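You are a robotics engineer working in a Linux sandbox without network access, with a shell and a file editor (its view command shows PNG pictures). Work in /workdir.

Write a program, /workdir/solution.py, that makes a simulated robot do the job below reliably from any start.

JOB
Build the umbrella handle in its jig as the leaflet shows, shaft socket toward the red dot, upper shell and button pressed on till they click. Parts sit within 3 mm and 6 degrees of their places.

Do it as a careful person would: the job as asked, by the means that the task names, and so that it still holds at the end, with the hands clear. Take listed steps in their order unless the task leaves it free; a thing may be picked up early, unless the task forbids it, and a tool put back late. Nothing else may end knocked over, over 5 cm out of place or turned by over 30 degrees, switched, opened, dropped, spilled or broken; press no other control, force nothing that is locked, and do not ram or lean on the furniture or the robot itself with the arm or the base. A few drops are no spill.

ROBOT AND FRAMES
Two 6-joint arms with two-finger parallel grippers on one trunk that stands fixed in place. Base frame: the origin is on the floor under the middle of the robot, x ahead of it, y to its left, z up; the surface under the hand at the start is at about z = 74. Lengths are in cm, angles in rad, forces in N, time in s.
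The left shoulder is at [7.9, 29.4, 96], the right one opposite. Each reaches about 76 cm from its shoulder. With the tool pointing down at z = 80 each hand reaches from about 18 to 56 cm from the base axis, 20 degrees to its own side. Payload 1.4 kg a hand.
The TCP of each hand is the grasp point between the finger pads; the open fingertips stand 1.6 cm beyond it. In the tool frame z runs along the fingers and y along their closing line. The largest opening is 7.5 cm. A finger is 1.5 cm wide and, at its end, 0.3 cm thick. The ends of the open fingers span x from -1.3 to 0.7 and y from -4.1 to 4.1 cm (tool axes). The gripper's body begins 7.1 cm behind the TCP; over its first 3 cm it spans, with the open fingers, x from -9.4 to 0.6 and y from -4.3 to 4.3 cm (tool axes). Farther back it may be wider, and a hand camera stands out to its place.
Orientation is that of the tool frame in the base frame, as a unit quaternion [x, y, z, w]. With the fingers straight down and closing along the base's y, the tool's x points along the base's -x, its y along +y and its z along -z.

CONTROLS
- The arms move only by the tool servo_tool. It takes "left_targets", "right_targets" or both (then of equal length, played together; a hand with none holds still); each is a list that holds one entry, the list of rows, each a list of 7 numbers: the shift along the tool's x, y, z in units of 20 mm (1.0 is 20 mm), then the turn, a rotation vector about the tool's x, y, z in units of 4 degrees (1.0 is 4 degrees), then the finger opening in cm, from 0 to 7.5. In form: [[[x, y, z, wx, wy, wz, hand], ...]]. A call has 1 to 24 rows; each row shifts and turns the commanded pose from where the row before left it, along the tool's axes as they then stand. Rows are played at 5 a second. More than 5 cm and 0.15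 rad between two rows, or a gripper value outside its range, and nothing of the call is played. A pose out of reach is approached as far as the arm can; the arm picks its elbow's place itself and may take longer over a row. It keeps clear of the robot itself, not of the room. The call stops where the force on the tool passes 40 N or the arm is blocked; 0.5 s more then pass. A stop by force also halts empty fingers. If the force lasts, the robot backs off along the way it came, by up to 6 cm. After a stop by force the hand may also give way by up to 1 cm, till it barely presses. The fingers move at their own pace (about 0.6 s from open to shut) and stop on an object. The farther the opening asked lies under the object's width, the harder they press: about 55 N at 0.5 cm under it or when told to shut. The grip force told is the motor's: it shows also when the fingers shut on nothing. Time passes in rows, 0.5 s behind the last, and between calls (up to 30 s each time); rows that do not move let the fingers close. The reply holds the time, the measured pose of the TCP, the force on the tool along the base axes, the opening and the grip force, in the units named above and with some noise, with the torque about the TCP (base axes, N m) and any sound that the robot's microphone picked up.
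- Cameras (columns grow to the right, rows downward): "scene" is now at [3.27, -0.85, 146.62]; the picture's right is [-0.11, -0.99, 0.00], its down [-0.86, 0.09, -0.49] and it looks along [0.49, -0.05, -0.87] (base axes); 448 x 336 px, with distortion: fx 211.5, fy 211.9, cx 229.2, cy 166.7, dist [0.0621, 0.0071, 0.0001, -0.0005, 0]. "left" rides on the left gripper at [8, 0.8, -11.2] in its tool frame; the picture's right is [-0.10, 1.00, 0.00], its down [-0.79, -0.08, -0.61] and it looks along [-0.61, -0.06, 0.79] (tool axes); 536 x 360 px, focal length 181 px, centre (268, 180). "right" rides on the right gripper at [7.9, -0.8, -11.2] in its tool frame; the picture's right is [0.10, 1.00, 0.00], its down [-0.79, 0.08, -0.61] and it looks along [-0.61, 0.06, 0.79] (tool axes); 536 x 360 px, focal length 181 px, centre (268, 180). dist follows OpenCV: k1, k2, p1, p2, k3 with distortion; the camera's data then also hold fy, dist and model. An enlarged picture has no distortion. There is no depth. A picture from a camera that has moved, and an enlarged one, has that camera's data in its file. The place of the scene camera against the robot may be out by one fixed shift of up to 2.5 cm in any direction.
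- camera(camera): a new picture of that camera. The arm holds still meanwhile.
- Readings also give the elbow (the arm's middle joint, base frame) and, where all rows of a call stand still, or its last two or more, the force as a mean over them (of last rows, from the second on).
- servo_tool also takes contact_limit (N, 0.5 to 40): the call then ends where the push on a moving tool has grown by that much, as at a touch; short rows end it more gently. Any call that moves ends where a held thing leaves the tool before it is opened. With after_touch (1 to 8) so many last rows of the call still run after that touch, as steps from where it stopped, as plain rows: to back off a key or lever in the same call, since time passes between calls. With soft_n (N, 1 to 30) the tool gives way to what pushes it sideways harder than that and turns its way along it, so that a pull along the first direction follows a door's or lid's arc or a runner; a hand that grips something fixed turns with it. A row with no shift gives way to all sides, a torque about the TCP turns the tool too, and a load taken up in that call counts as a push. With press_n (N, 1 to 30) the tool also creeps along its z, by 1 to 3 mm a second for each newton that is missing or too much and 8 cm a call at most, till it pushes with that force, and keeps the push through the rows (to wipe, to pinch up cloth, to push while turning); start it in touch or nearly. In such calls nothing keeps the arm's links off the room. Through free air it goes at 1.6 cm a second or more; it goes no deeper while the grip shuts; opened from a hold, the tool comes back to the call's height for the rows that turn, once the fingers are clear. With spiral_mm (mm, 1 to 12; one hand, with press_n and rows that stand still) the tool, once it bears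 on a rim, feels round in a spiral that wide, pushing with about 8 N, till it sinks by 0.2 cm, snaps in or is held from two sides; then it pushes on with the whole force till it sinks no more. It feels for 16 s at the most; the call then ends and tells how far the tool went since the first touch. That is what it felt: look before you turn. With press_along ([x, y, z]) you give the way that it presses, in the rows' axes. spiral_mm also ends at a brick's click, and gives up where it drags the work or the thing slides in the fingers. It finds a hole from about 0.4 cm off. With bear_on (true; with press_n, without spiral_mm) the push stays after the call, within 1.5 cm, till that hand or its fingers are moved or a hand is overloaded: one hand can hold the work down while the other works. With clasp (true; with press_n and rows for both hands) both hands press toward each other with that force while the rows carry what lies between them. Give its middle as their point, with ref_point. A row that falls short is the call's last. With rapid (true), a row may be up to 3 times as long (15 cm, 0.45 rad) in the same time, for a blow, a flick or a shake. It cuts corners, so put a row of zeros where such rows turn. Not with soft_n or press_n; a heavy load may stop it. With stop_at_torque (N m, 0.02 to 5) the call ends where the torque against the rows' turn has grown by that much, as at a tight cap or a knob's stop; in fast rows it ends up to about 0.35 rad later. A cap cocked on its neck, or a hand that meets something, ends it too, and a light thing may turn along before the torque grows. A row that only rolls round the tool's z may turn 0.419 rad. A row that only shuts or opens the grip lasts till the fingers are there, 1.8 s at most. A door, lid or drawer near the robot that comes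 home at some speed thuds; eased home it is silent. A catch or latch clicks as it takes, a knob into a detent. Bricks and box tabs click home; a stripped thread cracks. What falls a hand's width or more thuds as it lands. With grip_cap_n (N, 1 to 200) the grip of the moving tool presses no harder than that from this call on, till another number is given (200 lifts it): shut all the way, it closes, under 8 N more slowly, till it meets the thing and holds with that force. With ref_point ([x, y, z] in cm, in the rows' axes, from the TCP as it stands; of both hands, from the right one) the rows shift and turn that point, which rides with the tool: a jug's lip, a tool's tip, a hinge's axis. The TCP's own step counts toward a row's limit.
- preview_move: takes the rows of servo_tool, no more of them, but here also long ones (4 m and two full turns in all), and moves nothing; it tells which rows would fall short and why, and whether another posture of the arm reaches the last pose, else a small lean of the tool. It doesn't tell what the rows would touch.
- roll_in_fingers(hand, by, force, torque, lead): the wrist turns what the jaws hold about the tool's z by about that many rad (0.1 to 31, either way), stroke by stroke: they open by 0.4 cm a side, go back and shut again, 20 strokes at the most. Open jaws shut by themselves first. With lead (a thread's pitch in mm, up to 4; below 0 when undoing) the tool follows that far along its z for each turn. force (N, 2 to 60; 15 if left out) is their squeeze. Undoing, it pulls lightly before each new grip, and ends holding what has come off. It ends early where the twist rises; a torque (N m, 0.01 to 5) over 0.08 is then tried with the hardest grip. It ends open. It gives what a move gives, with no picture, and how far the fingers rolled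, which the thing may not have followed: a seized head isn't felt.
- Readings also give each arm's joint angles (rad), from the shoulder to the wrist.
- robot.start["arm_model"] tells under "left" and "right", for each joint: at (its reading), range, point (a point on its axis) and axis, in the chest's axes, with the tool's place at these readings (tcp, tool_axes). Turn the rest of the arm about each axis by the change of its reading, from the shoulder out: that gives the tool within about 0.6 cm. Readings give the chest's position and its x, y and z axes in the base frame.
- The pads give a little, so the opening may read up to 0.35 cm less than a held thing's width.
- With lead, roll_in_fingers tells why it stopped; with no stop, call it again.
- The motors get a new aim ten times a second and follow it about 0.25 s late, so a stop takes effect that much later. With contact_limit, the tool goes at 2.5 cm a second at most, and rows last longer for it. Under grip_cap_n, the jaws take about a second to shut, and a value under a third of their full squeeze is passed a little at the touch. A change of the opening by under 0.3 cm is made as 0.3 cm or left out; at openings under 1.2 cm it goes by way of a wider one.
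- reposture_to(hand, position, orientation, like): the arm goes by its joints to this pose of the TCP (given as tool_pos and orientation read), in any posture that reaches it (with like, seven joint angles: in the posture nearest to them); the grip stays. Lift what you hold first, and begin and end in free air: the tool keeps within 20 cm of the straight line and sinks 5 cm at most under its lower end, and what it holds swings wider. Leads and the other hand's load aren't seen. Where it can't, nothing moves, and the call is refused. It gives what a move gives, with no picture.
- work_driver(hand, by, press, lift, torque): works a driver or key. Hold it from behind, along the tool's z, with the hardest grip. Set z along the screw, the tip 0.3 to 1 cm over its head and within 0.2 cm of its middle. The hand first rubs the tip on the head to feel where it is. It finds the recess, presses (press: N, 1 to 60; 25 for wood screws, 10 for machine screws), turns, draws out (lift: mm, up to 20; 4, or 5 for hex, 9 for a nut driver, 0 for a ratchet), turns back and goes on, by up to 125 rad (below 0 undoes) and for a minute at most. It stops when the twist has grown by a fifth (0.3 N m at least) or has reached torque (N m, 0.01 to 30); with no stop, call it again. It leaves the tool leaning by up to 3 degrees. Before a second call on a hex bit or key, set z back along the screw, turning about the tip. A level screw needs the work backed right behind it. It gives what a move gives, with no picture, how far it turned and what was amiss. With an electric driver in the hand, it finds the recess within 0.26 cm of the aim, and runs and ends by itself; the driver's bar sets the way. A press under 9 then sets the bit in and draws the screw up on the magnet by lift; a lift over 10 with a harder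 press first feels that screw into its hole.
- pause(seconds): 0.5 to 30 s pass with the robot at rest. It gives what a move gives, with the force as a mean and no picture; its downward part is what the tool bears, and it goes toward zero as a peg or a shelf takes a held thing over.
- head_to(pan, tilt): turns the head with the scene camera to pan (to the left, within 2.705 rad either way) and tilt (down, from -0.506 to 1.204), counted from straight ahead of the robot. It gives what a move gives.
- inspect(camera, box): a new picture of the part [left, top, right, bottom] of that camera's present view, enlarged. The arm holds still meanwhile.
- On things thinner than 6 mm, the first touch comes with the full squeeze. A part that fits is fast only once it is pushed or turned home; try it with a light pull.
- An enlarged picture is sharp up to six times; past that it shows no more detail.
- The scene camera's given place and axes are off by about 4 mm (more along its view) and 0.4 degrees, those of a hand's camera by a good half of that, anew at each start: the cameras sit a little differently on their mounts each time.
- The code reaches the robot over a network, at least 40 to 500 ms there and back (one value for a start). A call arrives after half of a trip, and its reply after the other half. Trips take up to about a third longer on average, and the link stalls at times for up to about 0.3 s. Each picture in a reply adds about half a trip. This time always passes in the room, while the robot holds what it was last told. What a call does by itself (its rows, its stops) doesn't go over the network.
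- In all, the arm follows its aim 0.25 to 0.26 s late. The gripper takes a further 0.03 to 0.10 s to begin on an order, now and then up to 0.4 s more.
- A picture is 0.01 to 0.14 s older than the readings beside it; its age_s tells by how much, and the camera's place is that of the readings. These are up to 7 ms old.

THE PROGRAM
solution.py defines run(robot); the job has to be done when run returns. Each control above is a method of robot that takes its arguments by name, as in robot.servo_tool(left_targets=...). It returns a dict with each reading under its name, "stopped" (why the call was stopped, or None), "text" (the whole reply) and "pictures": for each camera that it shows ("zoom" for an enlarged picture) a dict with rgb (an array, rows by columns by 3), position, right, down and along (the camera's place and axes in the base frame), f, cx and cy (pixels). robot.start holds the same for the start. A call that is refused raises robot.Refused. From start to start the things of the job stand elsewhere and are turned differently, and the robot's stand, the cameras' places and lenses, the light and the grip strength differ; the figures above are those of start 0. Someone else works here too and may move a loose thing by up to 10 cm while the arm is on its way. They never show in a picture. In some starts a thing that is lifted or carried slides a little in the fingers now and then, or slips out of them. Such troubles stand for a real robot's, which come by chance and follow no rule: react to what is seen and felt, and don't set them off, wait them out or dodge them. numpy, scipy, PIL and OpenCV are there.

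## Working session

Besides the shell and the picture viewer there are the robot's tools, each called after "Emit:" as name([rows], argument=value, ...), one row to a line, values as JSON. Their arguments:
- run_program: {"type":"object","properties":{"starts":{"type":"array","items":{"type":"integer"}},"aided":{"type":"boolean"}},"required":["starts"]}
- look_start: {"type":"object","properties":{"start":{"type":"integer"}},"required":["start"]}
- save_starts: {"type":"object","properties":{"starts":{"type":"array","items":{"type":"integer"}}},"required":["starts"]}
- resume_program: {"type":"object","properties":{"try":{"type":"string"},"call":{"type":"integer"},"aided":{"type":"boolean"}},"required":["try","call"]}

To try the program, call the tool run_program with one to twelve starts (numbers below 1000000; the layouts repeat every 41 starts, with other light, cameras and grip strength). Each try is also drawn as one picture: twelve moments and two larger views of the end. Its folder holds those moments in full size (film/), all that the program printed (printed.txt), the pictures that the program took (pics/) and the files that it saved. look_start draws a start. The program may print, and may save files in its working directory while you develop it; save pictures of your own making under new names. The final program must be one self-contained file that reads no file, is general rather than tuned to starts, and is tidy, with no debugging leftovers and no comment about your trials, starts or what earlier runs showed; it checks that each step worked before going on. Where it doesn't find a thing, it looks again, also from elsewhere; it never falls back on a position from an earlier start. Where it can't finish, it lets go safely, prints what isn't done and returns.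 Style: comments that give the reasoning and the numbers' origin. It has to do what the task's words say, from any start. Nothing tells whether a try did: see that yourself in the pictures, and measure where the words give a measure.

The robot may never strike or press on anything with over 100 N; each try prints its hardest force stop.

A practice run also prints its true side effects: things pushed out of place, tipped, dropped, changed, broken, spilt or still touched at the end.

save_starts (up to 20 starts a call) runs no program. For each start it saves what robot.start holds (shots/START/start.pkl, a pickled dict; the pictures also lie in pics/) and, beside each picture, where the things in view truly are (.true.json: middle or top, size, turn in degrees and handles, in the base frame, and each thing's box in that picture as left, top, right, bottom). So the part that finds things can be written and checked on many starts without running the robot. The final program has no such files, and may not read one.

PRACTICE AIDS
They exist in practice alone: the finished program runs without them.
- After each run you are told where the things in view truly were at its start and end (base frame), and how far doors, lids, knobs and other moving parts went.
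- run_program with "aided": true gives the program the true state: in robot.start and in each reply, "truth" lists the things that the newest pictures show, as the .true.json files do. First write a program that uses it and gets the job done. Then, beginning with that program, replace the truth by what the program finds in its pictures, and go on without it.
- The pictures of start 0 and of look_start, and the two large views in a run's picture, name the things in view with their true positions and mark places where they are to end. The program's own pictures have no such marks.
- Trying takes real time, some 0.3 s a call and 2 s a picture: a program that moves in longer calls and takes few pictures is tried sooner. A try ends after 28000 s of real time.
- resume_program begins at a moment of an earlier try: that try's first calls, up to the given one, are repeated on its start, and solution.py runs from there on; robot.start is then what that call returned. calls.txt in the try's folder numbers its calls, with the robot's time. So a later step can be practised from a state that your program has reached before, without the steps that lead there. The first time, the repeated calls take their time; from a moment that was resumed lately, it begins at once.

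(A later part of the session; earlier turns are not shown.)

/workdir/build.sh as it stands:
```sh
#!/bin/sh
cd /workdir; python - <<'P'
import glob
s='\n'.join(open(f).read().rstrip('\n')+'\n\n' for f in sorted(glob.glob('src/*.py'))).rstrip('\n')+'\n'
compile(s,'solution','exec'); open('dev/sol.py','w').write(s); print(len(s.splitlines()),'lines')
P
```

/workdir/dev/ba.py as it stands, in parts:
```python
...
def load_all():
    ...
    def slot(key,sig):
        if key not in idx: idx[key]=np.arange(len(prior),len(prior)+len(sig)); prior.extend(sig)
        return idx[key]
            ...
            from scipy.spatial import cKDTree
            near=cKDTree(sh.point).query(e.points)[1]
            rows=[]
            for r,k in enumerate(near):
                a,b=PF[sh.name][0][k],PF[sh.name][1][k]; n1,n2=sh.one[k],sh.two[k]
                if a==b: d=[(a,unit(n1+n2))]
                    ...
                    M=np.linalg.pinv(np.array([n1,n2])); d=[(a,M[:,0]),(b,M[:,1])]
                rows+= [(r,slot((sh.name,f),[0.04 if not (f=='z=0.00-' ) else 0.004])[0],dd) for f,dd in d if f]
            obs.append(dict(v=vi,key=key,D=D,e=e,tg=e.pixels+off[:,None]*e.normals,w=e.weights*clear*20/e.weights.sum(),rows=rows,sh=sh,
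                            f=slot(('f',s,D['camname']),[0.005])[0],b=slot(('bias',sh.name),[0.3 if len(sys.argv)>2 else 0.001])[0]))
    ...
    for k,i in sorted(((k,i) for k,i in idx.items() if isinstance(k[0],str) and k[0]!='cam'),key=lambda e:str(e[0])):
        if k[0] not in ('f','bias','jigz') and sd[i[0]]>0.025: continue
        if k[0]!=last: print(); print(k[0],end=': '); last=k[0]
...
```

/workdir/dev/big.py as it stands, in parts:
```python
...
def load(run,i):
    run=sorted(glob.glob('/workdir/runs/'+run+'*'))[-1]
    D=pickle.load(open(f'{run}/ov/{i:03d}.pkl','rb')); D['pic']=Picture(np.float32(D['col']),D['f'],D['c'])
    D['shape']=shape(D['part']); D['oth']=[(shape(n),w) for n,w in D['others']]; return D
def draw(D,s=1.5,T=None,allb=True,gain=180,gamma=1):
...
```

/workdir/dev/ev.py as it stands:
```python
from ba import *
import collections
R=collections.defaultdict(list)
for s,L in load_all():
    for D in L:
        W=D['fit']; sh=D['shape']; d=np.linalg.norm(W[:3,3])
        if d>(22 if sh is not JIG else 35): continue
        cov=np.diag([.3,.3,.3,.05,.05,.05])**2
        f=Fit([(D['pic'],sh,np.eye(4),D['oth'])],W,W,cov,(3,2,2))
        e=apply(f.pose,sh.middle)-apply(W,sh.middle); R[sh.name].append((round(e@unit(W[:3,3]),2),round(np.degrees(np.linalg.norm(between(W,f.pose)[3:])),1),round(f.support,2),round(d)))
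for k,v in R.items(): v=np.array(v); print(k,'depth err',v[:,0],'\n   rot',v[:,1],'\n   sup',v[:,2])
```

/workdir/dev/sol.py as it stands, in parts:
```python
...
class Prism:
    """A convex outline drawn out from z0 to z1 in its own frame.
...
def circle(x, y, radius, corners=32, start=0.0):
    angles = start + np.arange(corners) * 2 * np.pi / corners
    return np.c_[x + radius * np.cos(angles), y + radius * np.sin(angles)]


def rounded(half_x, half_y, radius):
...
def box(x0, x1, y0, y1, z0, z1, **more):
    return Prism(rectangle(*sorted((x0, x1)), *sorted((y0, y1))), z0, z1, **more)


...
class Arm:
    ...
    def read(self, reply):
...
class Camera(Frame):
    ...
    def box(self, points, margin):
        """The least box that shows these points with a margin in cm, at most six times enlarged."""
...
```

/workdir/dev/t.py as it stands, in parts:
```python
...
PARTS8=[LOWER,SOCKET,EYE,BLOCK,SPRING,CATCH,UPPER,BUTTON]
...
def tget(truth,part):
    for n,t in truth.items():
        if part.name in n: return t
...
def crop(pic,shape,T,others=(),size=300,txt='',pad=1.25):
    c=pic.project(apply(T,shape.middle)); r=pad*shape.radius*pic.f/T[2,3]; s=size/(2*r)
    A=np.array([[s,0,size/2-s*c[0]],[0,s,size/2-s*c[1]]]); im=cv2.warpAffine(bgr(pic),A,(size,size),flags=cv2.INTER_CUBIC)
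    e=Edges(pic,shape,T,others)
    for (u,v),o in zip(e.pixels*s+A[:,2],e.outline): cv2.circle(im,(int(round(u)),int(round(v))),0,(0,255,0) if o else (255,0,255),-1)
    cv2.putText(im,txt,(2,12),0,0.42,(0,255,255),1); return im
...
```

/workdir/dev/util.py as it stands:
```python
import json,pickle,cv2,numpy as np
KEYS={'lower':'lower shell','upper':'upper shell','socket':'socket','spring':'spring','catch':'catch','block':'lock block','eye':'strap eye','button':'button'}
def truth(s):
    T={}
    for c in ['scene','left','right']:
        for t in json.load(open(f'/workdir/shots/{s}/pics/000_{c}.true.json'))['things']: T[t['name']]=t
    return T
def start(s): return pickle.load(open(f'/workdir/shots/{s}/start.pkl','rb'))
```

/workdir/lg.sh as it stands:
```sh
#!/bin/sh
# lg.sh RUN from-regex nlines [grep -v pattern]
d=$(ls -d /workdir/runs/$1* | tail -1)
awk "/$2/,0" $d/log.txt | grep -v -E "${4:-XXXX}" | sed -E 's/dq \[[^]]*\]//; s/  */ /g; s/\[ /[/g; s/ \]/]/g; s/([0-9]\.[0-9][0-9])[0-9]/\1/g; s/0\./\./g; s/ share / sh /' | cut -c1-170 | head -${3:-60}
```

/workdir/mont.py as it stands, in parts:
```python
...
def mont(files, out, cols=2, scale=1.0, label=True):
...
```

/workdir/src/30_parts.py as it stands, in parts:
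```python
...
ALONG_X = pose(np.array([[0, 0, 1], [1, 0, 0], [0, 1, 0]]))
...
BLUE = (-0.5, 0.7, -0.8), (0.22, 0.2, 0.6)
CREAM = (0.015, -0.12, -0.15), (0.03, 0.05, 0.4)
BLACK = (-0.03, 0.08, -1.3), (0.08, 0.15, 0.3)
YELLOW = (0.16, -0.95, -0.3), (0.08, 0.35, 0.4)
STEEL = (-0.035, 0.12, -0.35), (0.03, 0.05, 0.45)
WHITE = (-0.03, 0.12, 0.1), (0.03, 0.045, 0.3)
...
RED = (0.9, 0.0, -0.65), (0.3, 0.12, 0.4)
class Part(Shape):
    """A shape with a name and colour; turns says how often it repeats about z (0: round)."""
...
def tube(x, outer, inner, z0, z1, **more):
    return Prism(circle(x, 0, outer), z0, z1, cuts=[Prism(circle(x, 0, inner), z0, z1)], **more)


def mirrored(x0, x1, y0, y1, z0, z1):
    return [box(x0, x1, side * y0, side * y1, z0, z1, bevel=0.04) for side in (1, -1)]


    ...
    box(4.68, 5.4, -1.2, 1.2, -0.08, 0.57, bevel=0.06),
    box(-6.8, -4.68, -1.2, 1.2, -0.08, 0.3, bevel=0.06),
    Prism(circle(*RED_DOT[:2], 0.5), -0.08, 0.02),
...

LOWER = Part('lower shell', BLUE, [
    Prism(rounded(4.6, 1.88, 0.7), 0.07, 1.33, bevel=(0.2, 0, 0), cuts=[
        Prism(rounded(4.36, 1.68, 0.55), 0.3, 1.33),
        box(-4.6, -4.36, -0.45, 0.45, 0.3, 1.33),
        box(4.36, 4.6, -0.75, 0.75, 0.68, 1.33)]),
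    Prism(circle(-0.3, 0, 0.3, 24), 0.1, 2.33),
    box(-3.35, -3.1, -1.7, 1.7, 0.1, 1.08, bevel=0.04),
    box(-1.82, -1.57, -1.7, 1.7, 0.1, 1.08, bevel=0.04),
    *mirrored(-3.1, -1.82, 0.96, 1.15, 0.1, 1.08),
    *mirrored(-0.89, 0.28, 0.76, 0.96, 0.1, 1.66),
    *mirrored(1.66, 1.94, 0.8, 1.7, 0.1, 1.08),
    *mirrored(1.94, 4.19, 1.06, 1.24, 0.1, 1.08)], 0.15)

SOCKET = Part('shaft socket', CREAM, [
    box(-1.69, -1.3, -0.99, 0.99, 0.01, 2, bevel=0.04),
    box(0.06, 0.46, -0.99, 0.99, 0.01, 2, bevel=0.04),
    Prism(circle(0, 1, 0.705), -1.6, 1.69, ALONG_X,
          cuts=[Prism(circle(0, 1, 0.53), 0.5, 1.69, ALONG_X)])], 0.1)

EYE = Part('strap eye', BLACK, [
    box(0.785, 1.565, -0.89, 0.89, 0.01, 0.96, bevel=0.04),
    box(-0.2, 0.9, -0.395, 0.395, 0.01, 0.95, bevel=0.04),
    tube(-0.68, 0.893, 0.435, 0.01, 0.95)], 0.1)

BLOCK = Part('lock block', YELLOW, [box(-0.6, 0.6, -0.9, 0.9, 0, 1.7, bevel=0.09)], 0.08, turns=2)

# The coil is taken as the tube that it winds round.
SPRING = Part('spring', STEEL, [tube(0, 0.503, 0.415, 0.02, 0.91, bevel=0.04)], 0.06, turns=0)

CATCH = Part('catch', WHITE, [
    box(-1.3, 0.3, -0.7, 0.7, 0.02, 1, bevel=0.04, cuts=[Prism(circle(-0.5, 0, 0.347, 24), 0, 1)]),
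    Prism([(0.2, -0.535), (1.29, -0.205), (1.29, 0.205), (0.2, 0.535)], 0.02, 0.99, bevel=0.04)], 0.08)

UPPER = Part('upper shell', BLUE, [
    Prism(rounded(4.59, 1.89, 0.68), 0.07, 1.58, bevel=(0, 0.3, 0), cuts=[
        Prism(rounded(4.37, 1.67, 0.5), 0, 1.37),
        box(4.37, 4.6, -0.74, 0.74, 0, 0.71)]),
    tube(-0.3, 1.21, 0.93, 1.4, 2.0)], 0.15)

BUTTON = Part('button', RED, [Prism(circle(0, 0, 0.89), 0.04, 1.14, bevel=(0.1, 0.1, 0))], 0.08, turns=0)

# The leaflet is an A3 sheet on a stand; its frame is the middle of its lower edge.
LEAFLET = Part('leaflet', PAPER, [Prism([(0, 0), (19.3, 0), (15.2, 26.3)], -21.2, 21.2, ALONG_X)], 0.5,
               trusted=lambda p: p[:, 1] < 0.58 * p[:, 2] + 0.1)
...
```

```bash
cd /workdir; ./lg.sh 021_start0 '>> place shaft' 80 '#' | sed -E 's/gap [0-9.]+//; s/gl r \[[^]]*\]//'
```

```text
[139 266.9] >> place shaft socket right
[139 266.9] >> travel right [52.8 2.7 8.8]
[144 275.8] watch False rel [.32 -.06 2.71] [.9 -. .7]
[145 279.0]  r-a [-.08 -.12 .09] F [-1.76, -1.54, .5]  rel [.12 -.07 1.38] [. -.3 .2]
[146 279.0] watch True rel [.01 -.08 1.48] [-. -.1 .2]
[146 279.0] >> lower right [52.9 2.8 78.1]
[147 28.7]  r-a [-.12 -.13 .07] F [-.88, -.82, .7]  rel [.02 -.07 1.24] [-. -.1 .2]
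[148 281.9]  r-a [-.06 -.12 .13] F [-.5, -.66, .17]  rel [-.00 .04 1.08] [.1 -.1 .1]
[149 283.1]  r-a [.01 -.04 .25] F [-.33, -.12, .29]  rel [-.08 .08 .97] [.2 . .1]
[150 284.3]  r-a [.06 .02 .24] F [.08, .09, .24]  rel [-.08 .08 .96] [.2 . .1]
[151 285.6]  r-a [.04 -.04 .04] F [-1.23, -1.23, .6]  rel [.02 -.01 .76] [-.1 .1 -.]
[152 286.8]  r-a [.03 -.05 .22] F [.74, .66, .65]  rel [.01 -.00 .72] [-. .2 .]
[153 287.9]  r-a [.06 -.04 .39] F [-2.13, -1.8, .67]  rel [-.00 .02 .67] [-. .2 .]
[154 289.1]  r-a [.08 -.04 .58] F [-3.33, -2.49, 2.21]  rel [-.01 .01 .64] [-.1 .1 -.]
[155 29.4]  r-a [.1 -.02 .79] F [-1.11, -.54, 2.61]  rel [-.02 .01 .63] [-.1 .1 -.]
[155 29.4] << lower False
[156 29.4] watch False rel [-.02 .01 .64] [-.3 .5 -.2]
[157 292.9]  r-a [-.06 -.09 -.65] F [1.2, .92, -.88]  rel [.09 -.06 1.65] [-.2 -.1 -.1]
[158 292.9] watch True rel [.11 -.10 1.6] [-.4 -.2 -.2]
[159 295.2]  r-a [.01 -.01 .07] F [1.01, .68, .13]  rel [.00 .00 1.36] [-.1 .2 -.2]
[160 295.2] watch True rel [-.00 .01 1.40] [-.2 .2 -.2]
[160 295.2] >> lower right [52.9 2.8 78.1]
[161 296.9]  r-a [.08 .01 .29] F [-.3, .15, .73]  rel [-.03 .07 1.39] [. .3 -.2]
[162 298.1]  r-a [.04 -.01 .2] F [.79, .28, .65]  rel [.01 -.02 1.09] [-.1 .2 -.2]
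[163 299.4]  r-a [.15 .03 .16] F [1.8, 1.57, .85]  rel [-.04 .12 .82] [.4 .2 .1]
[164 30.6]  r-a [.21 .05 .16] F [1.29, .77, .97]  rel [-.04 .11 .82] [.4 .2 .1]
[165 301.8]  r-a [.16 -.02 .14] F [-.14, -.08, -.03]  rel [.07 -.02 .80] [.1 -. .1]
[166 303.0]  r-a [.14 -.07 .14] F [-.5, -.7, .21]  rel [.07 -.02 .80] [.1 -. .1]
[167 304.4]  r-a [.13 -.12 .14] F [-.79, -.61, -.1]  rel [.07 -.02 .80] [.1 -. .1]
[168 305.5]  r-a [.03 -.05 .13] F [-3.03, -2.96, .53]  rel [-.04 -.10 .80] [. -.2 .2]
[169 306.7]  r-a [.03 -.04 .19] F [-2.39, -1.99, .26]  rel [-.01 -.02 .85] [.1 -.1 .2]
[170 307.9]  r-a [.09 -.02 .32] F [-2.42, -1.86, .67]  rel [-.02 .05 .76] [.1 -.1 .2]
[171 309.1]  r-a [.12 .02 .52] F [-1.37, -1.25, 1.14]  rel [-.04 .05 .74] [.1 -.1 .2]
[172 31.4]  r-a [.16 .06 .71] F [-4.17, -3.65, 1.89]  rel [-.04 .04 .71] [. -.1 .2]
[172 31.4] << lower False
[173 31.4] watch True rel [-.07 .08 .8] [-.3 -.1 .1]
[174 312.6]  r-a [-.07 -.04 -.66] F [1.72, 1.09, -.83]  rel [.05 -.07 1.64] [-.1 -.2 -.]
[175 312.6] watch True rel [.11 -.11 1.55] [-.2 -.3 -.]
[176 314.9]  r-a [-.01 .01 .04] F [-.5, -.42, .48]  rel [.07 -.01 1.33] [. -.1 -.1]
[177 314.9] watch True rel [.00 -.04 1.36] [.1 . -.]
[177 314.9] >> lower right [52.8 2.7 78.1]
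[178 316.6]  r-a [.01 .07 .16] F [1.97, 1.56, .74]  rel [-.00 .01 1.25] [.2 .1 .]
[179 317.8]  r-a [.06 .13 .33] F [.01, .31, .33]  rel [-.01 .06 1.20] [.3 .2 .]
[180 319.0]  r-a [.02 .07 .22] F [1.3, 1.23, .13]  rel [.11 -.01 .87] [.2 .1 .]
[181 32.2]  r-a [.01 .05 .26] F [-1.58, -1.37, .47]  rel [.10 -.01 .69] [.2 .1 .]
[182 321.4]  r-a [.02 .06 .46] F [-2.29, -1.25, 1.77]  rel [.07 .01 .67] [.3 .1 .]
[183 322.6]  r-a [.03 .05 .66] F [-1.17, -.4, 2.24]  rel [.08 .02 .65] [.3 .1 .]
[184 323.8]  r-a [.05 .08 .87] F [-.88, -.04, 3.31]  rel [.05 .03 .64] [.3 .1 .]
[184 323.8] << lower False
[185 323.8] watch True rel [-.01 .04 .72] [.4 .3 .2]
[186 326.3]  r-a [-.23 -.17 -.85] F [-.05, .05, -1.21]  rel [.18 -.24 1.45] [-.5 -.3 .2]
[187 326.3] watch True rel [.21 -.29 1.38] [-.5 -.4 .2]
[188 328.6]  r-a [-.04 .02 .19] F [-1.06, -.92, .73]  rel [-.10 -.03 1.49] [.1 . .3]
[189 328.6] watch True rel [-.09 -.02 1.51] [.1 . .2]
[189 328.6] >> lower right [52.9 2.8 78.1]
[190 33.4]  r-a [-.01 .07 .35] F [-.13, -.2, .71]  rel [-.14 .04 1.44] [.3 .2 .3]
[191 331.6]  r-a [-.01 .01 .05] F [-1.8, -1.82, .04]  rel [-.02 .00 .94] [.2 -.3 -.]
[192 332.8]  r-a [-.01 .02 .22] F [-1.53, -1.37, .75]  rel [-.06 .00 .88] [.2 -.2 .]
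[193 334.0]  r-a [.07 -.03 .37] F [-1.92, -1.9, .49]  rel [-.02 .08 .81] [.1 -. -.1]
[194 335.2]  r-a [.09 -.03 .36] F [-1.16, -1.29, .62]  rel [-.06 .04 .80] [.1 -. -.1]
[195 336.4]  r-a [.19 .05 .6] F [.28, .73, .88]  rel [-.16 .12 .82] [.3 .1 -.]
[196 337.6]  r-a [.3 .15 .6] F [1.74, 1.66, 1.68]  rel [-.20 .16 .82] [.4 .2 .]
[197 338.8]  r-a [.4 .24 .6] F [2.61, 2.29, 1.56]  rel [-.22 .17 .81] [.6 .3 -.1]
[198 339.9]  r-a [.22 .1 .4] F [-1.01, -.49, .27]  rel [.03 -.14 .62] [-.1 -.1 -.1]
[199 341.1]  r-a [.09 -.04 .15] F [-3.22, -3.12, .52]  rel [.10 -.19 .16] [-.4 -.3 -.]
[199 341.1] << lower True
[200 341.1] watch True rel [.08 -.20 .17] [-.4 -.2 .]
[202 346.1]  r-a [-.08 -.09 -.73] F [-1.08, -1.02, -.77]  
[204 346.1] watch True rel [.10 -.04 .07] [-. .1 -.3]
[204 346.1] CHECKPOINT 2 204
[204 346.1] >> install strap eye
[204 346.1] >> plan strap eye
[204 346.1] >> travel right [14.3 -51.4 101.]
[207 36.2] >> pick strap eye left w1.8 pitch 20 [. . .]
[207 36.2] >> travel left [47.7 -6.6 8.]
[213 377.8] gl l [47.99 -6.7 76.99] r-a [.18 .02 -.15] F [1.19, -.9, .57]  
[215 379.8] gl l [47.95 -6.76 75.95] r-a [.13 -.03 -.18] F [-1.89, 1.6, .74]  
[217 381.5] gl l [47.97 -6.71 75.84] r-a [.25 .01 -.32] F [2.68, -2.03, .54]  
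[218 382.9] gl l [47.95 -6.74 75.85] r-a [.35 .01 -.43] F [2.74, -1.93, .97]  
[219 384.3] gl l [47.91 -6.75 75.86] r-a [.43 .01 -.53] F [2.51, -1.89, .4]  
```

```bash
cd /workdir; ./lg.sh 021_start0 '>> place shaft' 200 'gl |watch|>>|<<' | head -30 | cut -c1-110; cd dev; python big.py 021_start0 33,34,48,49 2 1.2
```

```text
[142 275.8] #047 right jig ok sup .88 col .78 sh .77 chi 1.6 d 16 off [-.15 .09 .02] [-. .3 -.] 
[143 275.8] #048 right shaft socket ok sup .83 col .51 sh .89 chi .5 d 15 off [-. -.02 -.01] [.6 .1 .3] 
[144 275.8] #049 right lower shell BAD sup .53 col .62 sh .97 chi 4.3 d 16 off [.05 -.00 -.05] [-.4 -.1 .] 
[144 275.8] #050 right shaft socket ok sup .87 col .53 sh .89 chi .1 d 15 off [. -.00 .] [. . .] 
[146 279.0] #051 right lower shell ok sup .66 col .73 sh .87 chi 2.4 d 16 off [.11 .00 -.10] [.1 -.2 -.] 
[146 279.0] #052 right shaft socket ok sup .88 col .46 sh .89 chi .3 d 15 off [. -.00 .00] [-. . -.1] 
[156 29.4] #053 right lower shell BAD sup .54 col .66 sh .82 chi 1.1 d 16 off [.07 .02 -.01] [. -. -.] 
[156 29.4] #054 right shaft socket ok sup .90 col .39 sh .85 chi .2 d 15 off [-.00 -.00 .00] [-.1 .4 -.2] 
[158 292.9] #055 right lower shell ok sup .68 col .74 sh .89 chi .4 d 16 off [-.01 .04 .06] [.1 .1 .] 
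[158 292.9] #056 right shaft socket ok sup .88 col .51 sh .89 chi .1 d 15 off [. -.00 .00] [-.1 . -.1] 
[160 295.2] #057 right lower shell ok sup .67 col .71 sh .88 chi .6 d 16 off [.00 -.01 -.03] [-. -. .] 
[160 295.2] #058 right shaft socket ok sup .88 col .46 sh .89 chi .1 d 15 off [. -.00 .00] [-.1 -. -.] 
[173 31.4] #059 right lower shell ok sup .63 col .75 sh .82 chi .7 d 16 off [.02 -.03 -.08] [-.1 -. -.] 
[173 31.4] #060 right shaft socket ok sup .89 col .43 sh .89 chi .1 d 15 off [.00 -.00 .00] [-.4 -. -.1] 
[175 312.6] #061 right lower shell ok sup .62 col .77 sh .88 chi 2.7 d 16 off [-.06 .03 .10] [.1 .1 .] 
[175 312.6] #062 right shaft socket ok sup .87 col .52 sh .89 chi .1 d 15 off [.00 -.00 .00] [. . .] 
[177 314.9] #063 right lower shell ok sup .66 col .67 sh .87 chi 2.3 d 16 off [.06 .02 -.02] [-. -. -.1] 
[177 314.9] #064 right shaft socket ok sup .88 col .43 sh .89 chi .1 d 15 off [-. -.00 .00] [-. . -.] 
[185 323.8] #065 right lower shell ok sup .64 col .72 sh .80 chi 1.5 d 16 off [.07 -.01 -.07] [-.1 -.1 -.] 
[185 323.8] #066 right shaft socket ok sup .89 col .43 sh .85 chi .0 d 15 off [-.00 -.00 -.] [. .1 .1] 
[187 326.3] #067 right lower shell ok sup .61 col .79 sh .85 chi 1.0 d 16 off [-.02 .04 .08] [.1 .1 -.] 
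[187 326.3] #068 right shaft socket ok sup .85 col .50 sh .89 chi .1 d 15 off [.00 -.00 .00] [. -. .] 
[189 328.6] #069 right lower shell ok sup .67 col .72 sh .89 chi .5 d 16 off [-.00 -.01 -.02] [-. -. .] 
[189 328.6] #070 right shaft socket ok sup .89 col .52 sh .89 chi .1 d 15 off [.00 -.00 .] [-. -.1 -.] 
[200 341.1] #071 right lower shell ok sup .63 col .72 sh .77 chi .0 d 16 off [.01 .00 -.01] [-. -. -.] 
[200 341.1] #072 right shaft socket ok sup .81 col .58 sh .60 chi .1 d 15 off [-. -.00 .00] [-. . .] 
[203 346.1] #073 right jig ok sup .85 col .78 sh .77 chi 1.2 d 17 off [-.05 .06 .11] [.1 .1 .1] 
[204 346.1] #074 right lower shell ok sup .71 col .79 sh .83 chi 8.9 d 17 off [.07 .00 -.07] [-.1 -.1 -.] 
[204 346.1] #075 right shaft socket ok sup .77 col .65 sh .79 chi 2.4 d 16 off [.10 -.05 .07] [-. .1 -.4] 
[204 346.1] CHECKPOINT 2 204
```

View /workdir/tmp/a.png

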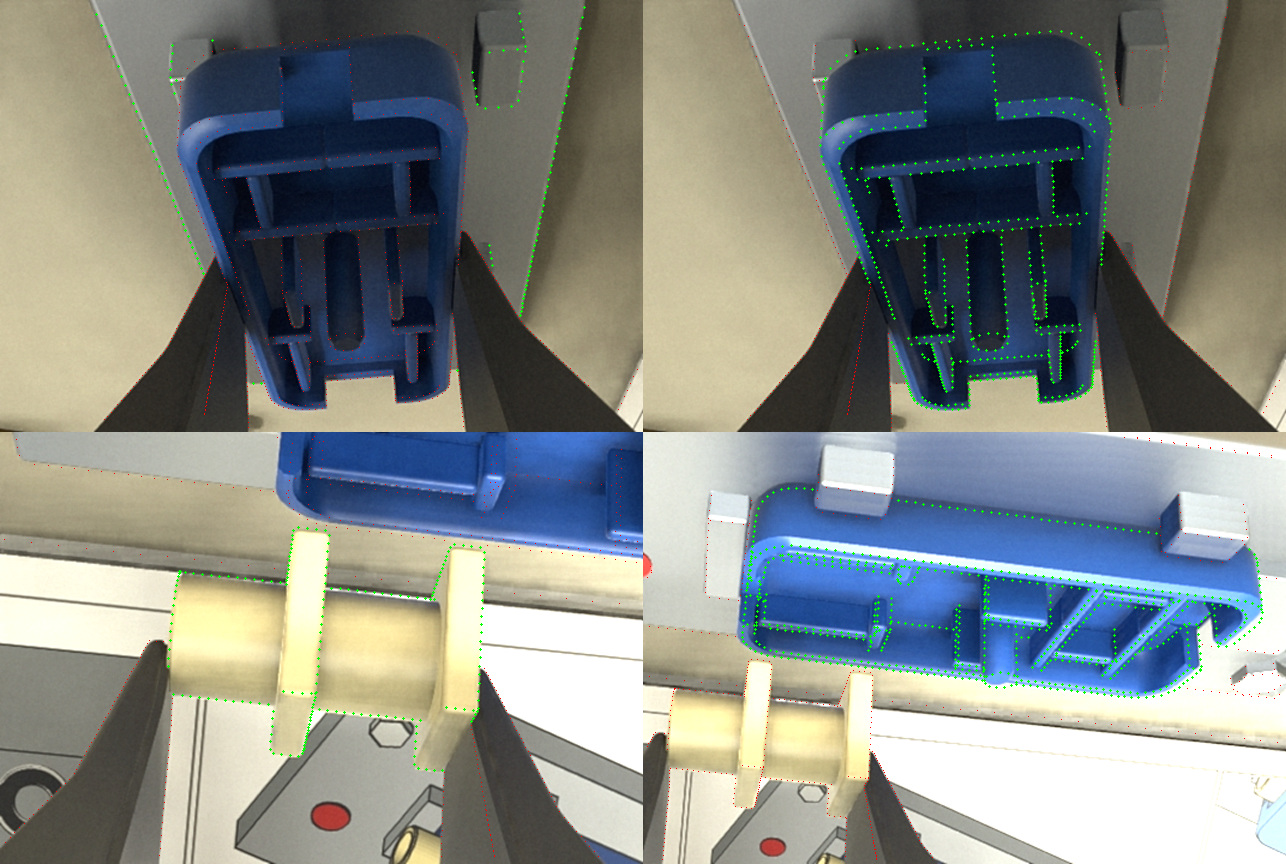

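```bash
cd /workdir/dev; cat > z.py <<'P'
from big import *
# z.py RUN id x0 y0 x1 y1 scale gamma
D=load(sys.argv[1],int(sys.argv[2])); x0,y0,x1,y1=map(int,sys.argv[3:7]); s=float(sys.argv[7]); g=float(sys.argv[8]) if len(sys.argv)>8 else 1
im=draw(D,s,allb=False,gamma=g)[int(y0*s):int(y1*s),int(x0*s):int(x1*s)]
os.system('rm -f /workdir/tmp/a.png'); cv2.imwrite('/workdir/tmp/a.png',im)
P
python z.py 021_start0 57 70 20 536 260 3
```

```text
(no output)
```

View /workdir/tmp/a.png

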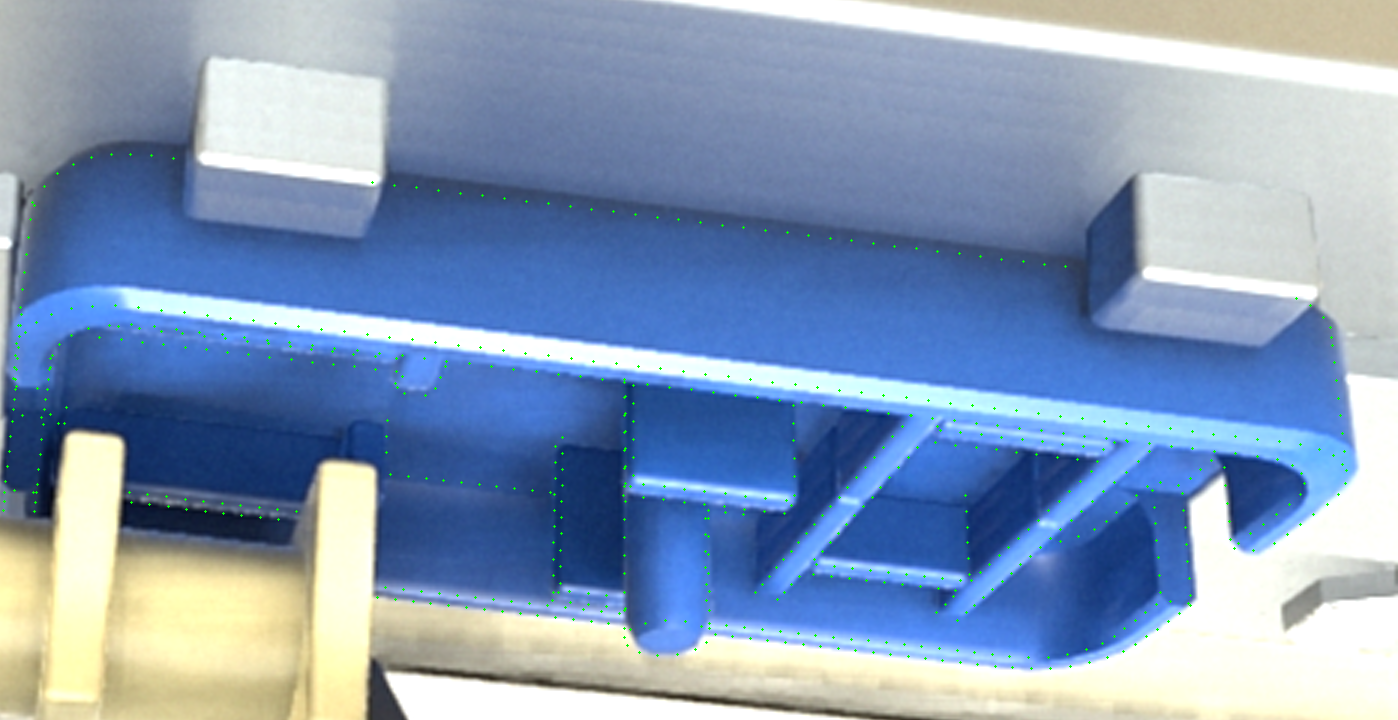

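```bash
cd /workdir/dev; python - <<'P'
s=open('../src/30_parts.py').read()
for a,b in [("0.07, 1.33, bevel=(0.2, 0, 0), cuts","0.0, 1.33, bevel=(0.3, 0.03, 0), cuts"),("0.1, 2.33)","0.1, 2.36, bevel=0.1)"),("0.07, 1.58, bevel=(0, 0.3, 0)","0.04, 1.58, bevel=(0.03, 0.3, 0)"),("0.93, 1.4, 2.0)","0.93, 1.4, 2.0, bevel=0.03)"),("0.435, 0.01, 0.95)","0.435, 0.01, 0.95, bevel=0.02)"),("1.69, ALONG_X,\n","1.69, ALONG_X, 0.03,\n")]:
    assert a in s,a
    s=s.replace(a,b)
open('../src/30_parts.py','w').write(s)
s=open('ba.py').read()
s=s.replace("near=cKDTree(sh.point).query(e.points)[1]","""near=cKDTree(sh.point).query(e.points)[1]
            for r in range(len(near)):
                c=np.flatnonzero((np.abs(np.sum((sh.point-e.points[r])*sh.tangent,1))<1e-6)&(np.linalg.norm(sh.point-e.points[r],axis=1)<=1.5*sh.bevel+1e-6))
                if len(c): near[r]=c[np.linalg.norm(sh.point[c]-e.points[r],axis=1).argmin()]""")
s=s.replace("            obs.append(","""                if sh.bevel[k]>0:
                    zz=[f for f in (a,b) if f and f[0]=='z']
                    rows.append((r,slot((sh.name,'BEV %.2f %s'%(sh.bevel[k],zz[0] if zz else 'side')),[0.06])[0],(e.points[r]-sh.point[k])/sh.bevel[k]))
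            obs.append(""")
s=s.replace("sd[i[0]]>0.025","(sd[i[0]]>0.035 or abs(x[i[0]])<0.008)").replace("[0.04 if not (f=='z=0.00-' ) else 0.004]","[0.04]")
open('ba.py','w').write(s)
P
../build.sh; python ba.py 1 >/dev/null; python ba.py 1 | tail -13 | cut -c1-900
```

```text
1657 lines
button: BEV 0.10 z=0.04- -0.087(30); BEV 0.10 z=1.14+ -0.014(8); z=0.04- -0.043(23); z=1.14+ -0.052(7); 
catch: BEV 0.04 side +0.017(7); BEV 0.04 z=0.02- +0.015(15); z=1.00+ -0.016(5); 
f: 0 left +0.001(2); 0 right -0.002(1); 21 left +0.001(1); 21 right -0.001(2); 38 right +0.000(1); 6 left -0.001(2); 6 right -0.001(1); 
jig: BEV 0.04 z=0.76+ -0.038(22); BEV 0.06 z=0.30+ -0.054(29); BEV 0.06 z=0.57+ -0.018(33); x=-2.43+ +0.021(11); x=-3.59- -0.011(11); x=-4.68+ +0.025(12); x=-6.80- -0.011(12); x=-6.86+ +0.022(17); x=-7.80- -0.020(16); x=-8.48- -0.012(9); x=6.86- +0.016(15); x=7.80+ -0.011(15); y=1.97- +0.011(6); y=3.56+ +0.010(3); z=-0.06+ -0.011(15); z=0.02+ -0.012(18); z=0.30+ +0.051(17); z=0.57+ -0.008(18); z=0.76+ -0.012(16); 
jigz:  +0.014(15); 
lock block: BEV 0.09 side -0.025(5); BEV 0.09 z=1.70+ -0.082(6); x=-0.60- -0.024(15); x=0.60+ +0.009(15); z=-0.00- +0.010(9); z=1.70+ -0.038(5); 
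lower shell: BEV 0.03 z=1.33+ +0.057(15); BEV 0.30 z=-0.00- +0.043(30); p0c1 round +0.024(10); x=-3.35- -0.008(9); x=0.28+ +0.009(9); x=4.36- +0.025(15); y=0.96+ -0.010(6); y=1.88+ +0.014(3); z=-0.00- -0.014(16); z=0.30+ -0.009(19); z=1.33+ +0.030(9); z=1.66+ +0.011(14); 
shaft socket: BEV 0.03 side +0.059(10); BEV 0.04 side +0.030(7); BEV 0.04 z=0.01- +0.040(23); BEV 0.04 z=2.00+ +0.048(10); p2c1 round +0.038(7); x=-1.69- +0.008(13); x=0.06- +0.008(13); x=1.69+ +0.021(13); z=0.01- +0.016(13); 
spring: BEV 0.04 z=0.02- -0.014(11); p0c1 round -0.011(1); 
strap eye: BEV 0.02 z=0.01- +0.034(11); BEV 0.02 z=0.95+ +0.055(6); BEV 0.04 side +0.035(9); BEV 0.04 z=0.01- +0.029(12); BEV 0.04 z=0.95+ +0.031(12); BEV 0.04 z=0.96+ +0.028(11); x=0.79- +0.010(3); z=0.95+ +0.016(5); 
upper shell: BEV 0.03 z=0.04- -0.024(16); BEV 0.03 z=2.00+ -0.022(14); BEV 0.30 z=1.58+ +0.066(10); x=-4.59- +0.008(5); x=4.37- +0.011(32); z=0.04- -0.035(9); z=1.58+ +0.011(5); 
pos rms 0.020932629097436938
bad [((6, 62), 'spring', np.float64(0.45)), ((0, 77), 'upper shell', np.float64(0.29))]
```

```bash
cd /workdir/dev; python - <<'P'
s=open('../src/30_parts.py').read()
old=s[s.index("LOWER = Part("):s.index("# The leaflet is")]
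new='''LOWER = Part('lower shell', BLUE, [
    Prism(rounded(4.6, 1.895, 0.7), 0, 1.37, bevel=(0.35, 0.08, 0), cuts=[
        Prism(rounded(4.35, 1.68, 0.57), 0.33, 1.37),
        box(-4.6, -4.35, -0.45, 0.45, 0.33, 1.37),
        box(4.35, 4.6, -0.75, 0.75, 0.68, 1.37)]),
    Prism(circle(-0.3, 0, 0.3, 24), 0.2, 2.38, bevel=0.12),
    box(-3.35, -3.1, -1.7, 1.7, 0.2, 1.09, bevel=0.05),
    box(-1.82, -1.57, -1.7, 1.7, 0.2, 1.09, bevel=0.05),
    *mirrored(-3.1, -1.82, 0.96, 1.15, 0.2, 1.09),
    *mirrored(-0.89, 0.29, 0.76, 0.95, 0.2, 1.67),
    *mirrored(1.66, 1.94, 0.8, 1.7, 0.2, 1.09),
    *mirrored(1.94, 4.19, 1.06, 1.24, 0.2, 1.09)], 0.15)

SOCKET = Part('shaft socket', CREAM, [
    box(-1.7, -1.3, -1, 1, 0, 2, bevel=0.08),
    box(0.055, 0.465, -1, 1, 0, 2, bevel=0.08),
    Prism(circle(0, 1, 0.705), -1.6, 1.71, ALONG_X, 0.08,
          cuts=[Prism(circle(0, 1, 0.5), 0.5, 1.71, ALONG_X)])], 0.1)

EYE = Part('strap eye', BLACK, [
    box(0.775, 1.57, -0.895, 0.895, 0, 0.98, bevel=0.08),
    box(-0.2, 0.9, -0.4, 0.4, 0, 0.97, bevel=0.08),
    tube(-0.68, 0.895, 0.435, 0, 0.97, bevel=0.08)], 0.1)

BLOCK = Part('lock block', YELLOW, [box(-0.6, 0.6, -0.9, 0.9, 0, 1.7, bevel=0.08)], 0.08, turns=2)

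# The coil is taken as the tube that it winds round.
SPRING = Part('spring', STEEL, [tube(0, 0.503, 0.42, 0.02, 0.91, bevel=0.04)], 0.06, turns=0)

CATCH = Part('catch', WHITE, [
    box(-1.3, 0.3, -0.7, 0.7, 0.01, 1, bevel=0.06, cuts=[Prism(circle(-0.5, 0, 0.347, 24), 0, 1)]),
    Prism([(0.2, -0.535), (1.295, -0.205), (1.295, 0.205), (0.2, 0.535)], 0.01, 0.99, bevel=0.06)], 0.08)

UPPER = Part('upper shell', BLUE, [
    Prism(rounded(4.6, 1.89, 0.68), 0.05, 1.6, bevel=(0.05, 0.37, 0), cuts=[
        Prism(rounded(4.37, 1.67, 0.5), 0, 1.37),
        box(4.37, 4.6, -0.74, 0.74, 0, 0.71)]),
    tube(-0.3, 1.21, 0.93, 1.4, 2.0, bevel=0.02)], 0.15)

BUTTON = Part('button', RED, [Prism(circle(0, 0, 0.89), 0.04, 1.12, bevel=(0.08, 0.1, 0))], 0.08, turns=0)

'''
s=s.replace(old,new).replace("-0.08, 0.3, bevel","-0.08, 0.35, bevel")
open('../src/30_parts.py','w').write(s)
P
../build.sh; python ba.py 1 >/dev/null; python ba.py 1 | tail -12 | grep -v -E '^(f|jig)' | cut -c1-500; python ev.py | grep -v rot; python - <<'P'
from ba import *
ims=[];
for s,L in load_all():
    for D in L:
        if D['shape'] in (BUTTON,BLOCK) and np.linalg.norm(D['fit'][:3,3])<20: ims.append(crop(D['pic'],D['shape'],D['fit'],size=300,pad=1.1))
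os.system('rm -f /workdir/tmp/a.png'); mont(ims[:10],'/workdir/tmp/a.png',5)
P
```

```text
1657 lines
catch: BEV 0.06 z=0.99+ -0.013(11); BEV 0.06 z=1.00+ -0.020(6); z=1.00+ -0.015(5); 
lock block: BEV 0.08 side -0.015(5); BEV 0.08 z=-0.00- +0.008(13); BEV 0.08 z=1.70+ -0.071(6); x=-0.60- -0.024(15); x=0.60+ +0.009(15); z=-0.00- +0.009(9); z=1.70+ -0.038(5); 
lower shell: BEV 0.05 z=1.09+ -0.017(29); BEV 0.08 z=1.37+ +0.052(13); BEV 0.35 z=-0.00- +0.020(30); p0c1 round +0.023(7); x=-3.35- -0.011(10); x=4.35- +0.034(14); z=0.33+ +0.018(20); z=1.37+ +0.018(8); z=2.38+ +0.009(20); 
shaft socket: BEV 0.08 z=-0.00- +0.021(23); BEV 0.08 z=2.00+ +0.016(9); x=-1.30+ +0.009(13); z=-0.00- +0.013(13); z=2.00+ +0.010(5); 
spring: p0c1 round -0.010(1); 
strap eye: BEV 0.08 z=-0.00- -0.017(11); x=1.57+ -0.008(3); z=-0.00- -0.008(8); z=0.98+ -0.008(7); 
upper shell: BEV 0.02 z=2.00+ -0.014(14); BEV 0.05 z=0.05- -0.037(16); x=4.37- +0.016(26); y=1.89+ +0.009(3); z=0.05- -0.024(9); 
pos rms 0.020621689813111153
bad [((6, 62), 'spring', np.float64(0.48)), ((0, 77), 'upper shell', np.float64(0.31))]
lower shell depth err [ 0.05  0.03 -0.    0.02 -0.01  0.02  0.04  0.04] 
   sup [0.82 0.88 0.9  0.84 0.96 0.92 0.79 0.79]
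jig depth err [ 0.04  0.03 -0.   -0.07  0.05  0.03  0.05  0.02  0.06 -0.02 -0.04  0.05 -0.02  0.06  0.    0.01  0.03  0.02 -0.04 -0.03  0.06 -0.16  0.01 -0.11  0.01 -0.1 ] 
   sup [0.89 0.97 0.87 0.92 0.99 0.98 0.98 0.98 0.75 0.98 0.96 0.97 0.97 0.97 0.96 0.96 0.95 0.97 0.95 0.96 0.99 0.82 0.89 0.92 0.97 0.88]
shaft socket depth err [ 0.04  0.01  0.05  0.02 -0.   -0.01 -0.02  0.02  0.07 -0.   -0.04] 
   sup [0.9  0.84 0.89 0.95 0.91 0.96 0.89 0.96 0.98 0.98 0.94]
strap eye depth err [ 0.03  0.04  0.01 -0.   -0.   -0.02  0.09  0.02] 
   sup [0.92 0.88 0.92 0.88 0.86 0.85 0.85 0.84]
spring depth err [-0.16 -0.06  0.11 -0.11 -0.2  -0.36 -0.09 -0.02 -0.    0.08  0.   -0.1  -0.18] 
   sup [0.8  0.82 0.88 0.8  0.85 0.83 0.79 0.73 0.87 0.86 0.84 0.86 0.86]
lock block depth err [0.12 0.15 0.08 0.12 0.25 0.08 0.01 0.03] 
   sup [0.98 1.   0.88 1.   0.98 0.89 0.93 0.84]
catch depth err [-0.05 -0.08  0.05 -0.04 -0.07 -0.06 -0.04 -0.07 -0.08] 
   sup [0.96 0.98 0.99 0.95 0.99 0.99 0.95 0.93 0.92]
button depth err [-0.09 -0.03 -0.13 -0.   -0.03 -0.08 -0.06] 
   sup [0.94 0.97 0.91 0.95 0.96 0.95 0.93]
upper shell depth err [ 0.    0.02 -0.02  0.01  0.07 -0.    0.03 -0.01] 
   sup [0.89 0.87 0.91 0.96 0.95 0.94 0.76 0.83]
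```

View /workdir/tmp/a.png

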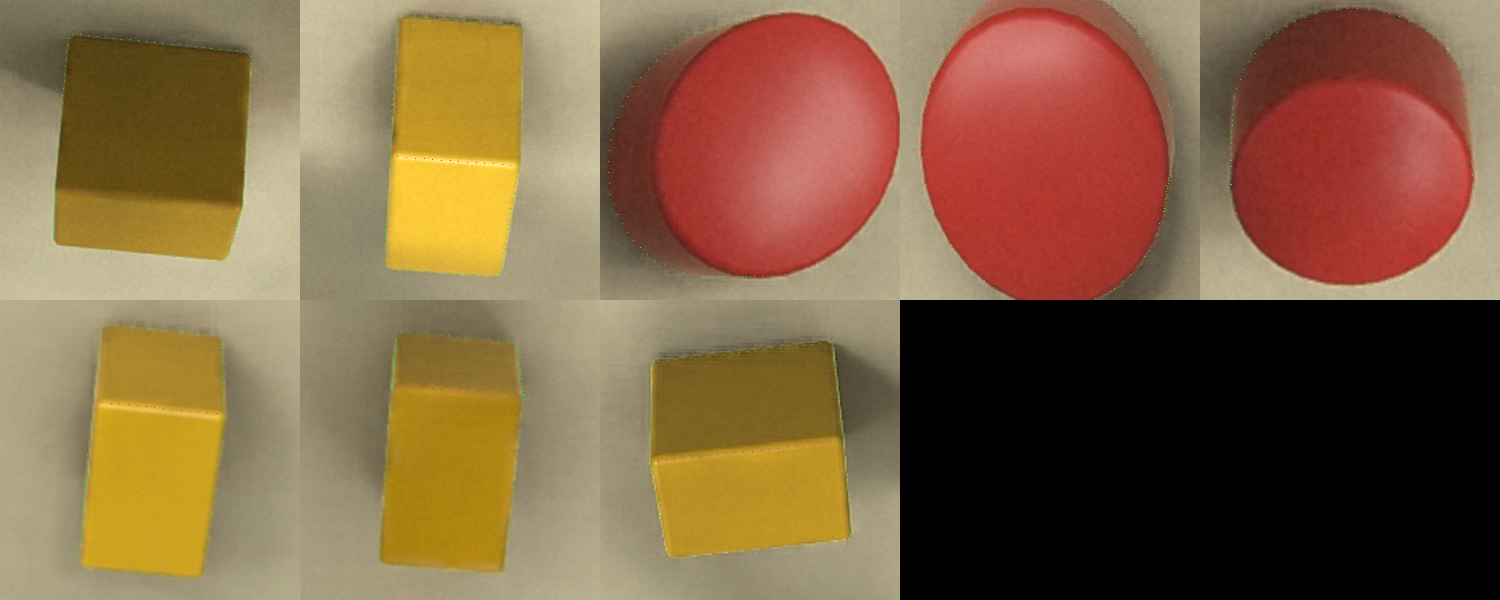

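```bash
cd /workdir; python - <<'P'
s=open('src/30_parts.py').read()
for a,b in [("box(-0.6, 0.6, -0.9, 0.9, 0, 1.7, bevel=0.08)","box(-0.595, 0.595, -0.897, 0.897, 0, 1.68, bevel=0.07)"),("circle(0, 0, 0.89), 0.04, 1.12","circle(0, 0, 0.894), 0.04, 1.13"),("tube(0, 0.503, 0.42","tube(0, 0.506, 0.423"),
   ("box(-1.3, 0.3, -0.7, 0.7, 0.01, 1, bevel=0.06","box(-1.303, 0.303, -0.703, 0.703, 0.01, 1, bevel=0.055"),("0.01, 0.99, bevel=0.06","0.01, 0.99, bevel=0.055")]:
    assert a in s,a
    s=s.replace(a,b)
open('src/30_parts.py','w').write(s)
P
./build.sh; cd dev; python ba.py 1 >/dev/null; python ev.py | grep depth | cut -c1-120; python - <<'P'
from t import *
from util import truth,start
for s in range(40):
    T=truth(s); L=tget(T,LEAFLET)
    print(s,[n for n in T if 'jig' in n],[p.name for p in PARTS8 if not tget(T,p)],L and L['centre'][:2],end=' | ') if s<12 else 0
print(); print(list(truth(0)))
print(json.dumps(json.load(open('/workdir/shots/0/pics/000_scene.true.json')))[-600:] if (json:=__import__('json')) else 0)
P
ls ../runs/021_start0/*.pkl
```

```text
1657 lines
lower shell depth err [ 0.05  0.04  0.    0.02 -0.01  0.02  0.04  0.04] 
jig depth err [ 0.04  0.03  0.   -0.07  0.05  0.03  0.05  0.02  0.06 -0.02 -0.04  0.05 -0.02  0.06  0.    0.01  0.03  0.
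shaft socket depth err [ 0.04  0.01  0.05  0.02 -0.   -0.01 -0.01  0.02  0.07  0.   -0.03] 
strap eye depth err [ 0.03  0.04  0.   -0.   -0.   -0.03  0.09  0.01] 
spring depth err [-0.09 -0.04  0.17 -0.06 -0.19 -0.3  -0.04 -0.14  0.05  0.1   0.01 -0.07 -0.14] 
lock block depth err [ 0.05  0.05  0.03  0.05  0.08  0.06 -0.04 -0.06] 
catch depth err [ 0.05 -0.03  0.09  0.06  0.   -0.    0.04 -0.03 -0.01] 
button depth err [ 0.    0.04 -0.03  0.11  0.07  0.02  0.05] 
upper shell depth err [ 0.    0.02 -0.02  0.01  0.06 -0.    0.03 -0.01] 
0 [] [] None | 1 [] ['spring'] [66.4, 12.4] | 2 [] ['spring'] [71.8, 15.7] | 3 [] ['spring'] [65.3, 22.7] | 4 [] ['spring'] [65.0, 9.7] | 5 [] ['spring'] [67.7, 20.1] | 6 [] ['spring'] [65.6, 0.2] | 7 [] ['spring'] [58.5, 32.5] | 8 [] ['spring'] [68.8, 21.9] | 9 [] [] [70.5, 15.1] | 10 [] [] [67.6, 26.2] | 11 [] ['spring'] None | 
['blue lower shell', 'cream shaft socket', 'steel spring', 'white catch', 'yellow lock block', 'black strap eye', 'blue upper shell', 'red button', 'small brown carton left bottom flap', 'blue parts box', 'small brown carton front bottom flap', 'small brown carton left wall', 'yellow parts box', 'small brown carton back bottom flap', 'small brown carton left top flap', 'small brown carton front top flap']
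ot": [43.0, -72.0, 75.2], "now": 0.0, "shut_open": [90.0, 0.0], "box": [371, 150, 437, 176]}, {"name": "small brown carton left top flap", "centre": [57.0, -51.5, 74.9], "handles": [[60.5, -51.5, 74.9]], "moves": "turns", "axis": [0.0, 1.0, -0.03], "pivot": [52.7, -51.5, 74.9], "now": 0.0, "shut_open": [90.0, 0.0], "box": [308, 120, 355, 140]}, {"name": "small brown carton front top flap", "centre": [57.4, -55.0, 74.2], "handles": [[60.9, -55.0, 74.2]], "moves": "turns", "axis": [0.0, -1.0, 0.0], "pivot": [53.1, -55.0, 74.2], "now": 0.0, "shut_open": [90.0, 0.0], "box": [308, 121, 355, 141]}]}
../runs/021_start0/ck_0_51.pkl
../runs/021_start0/ck_1_122.pkl
../runs/021_start0/ck_2_204.pkl
```

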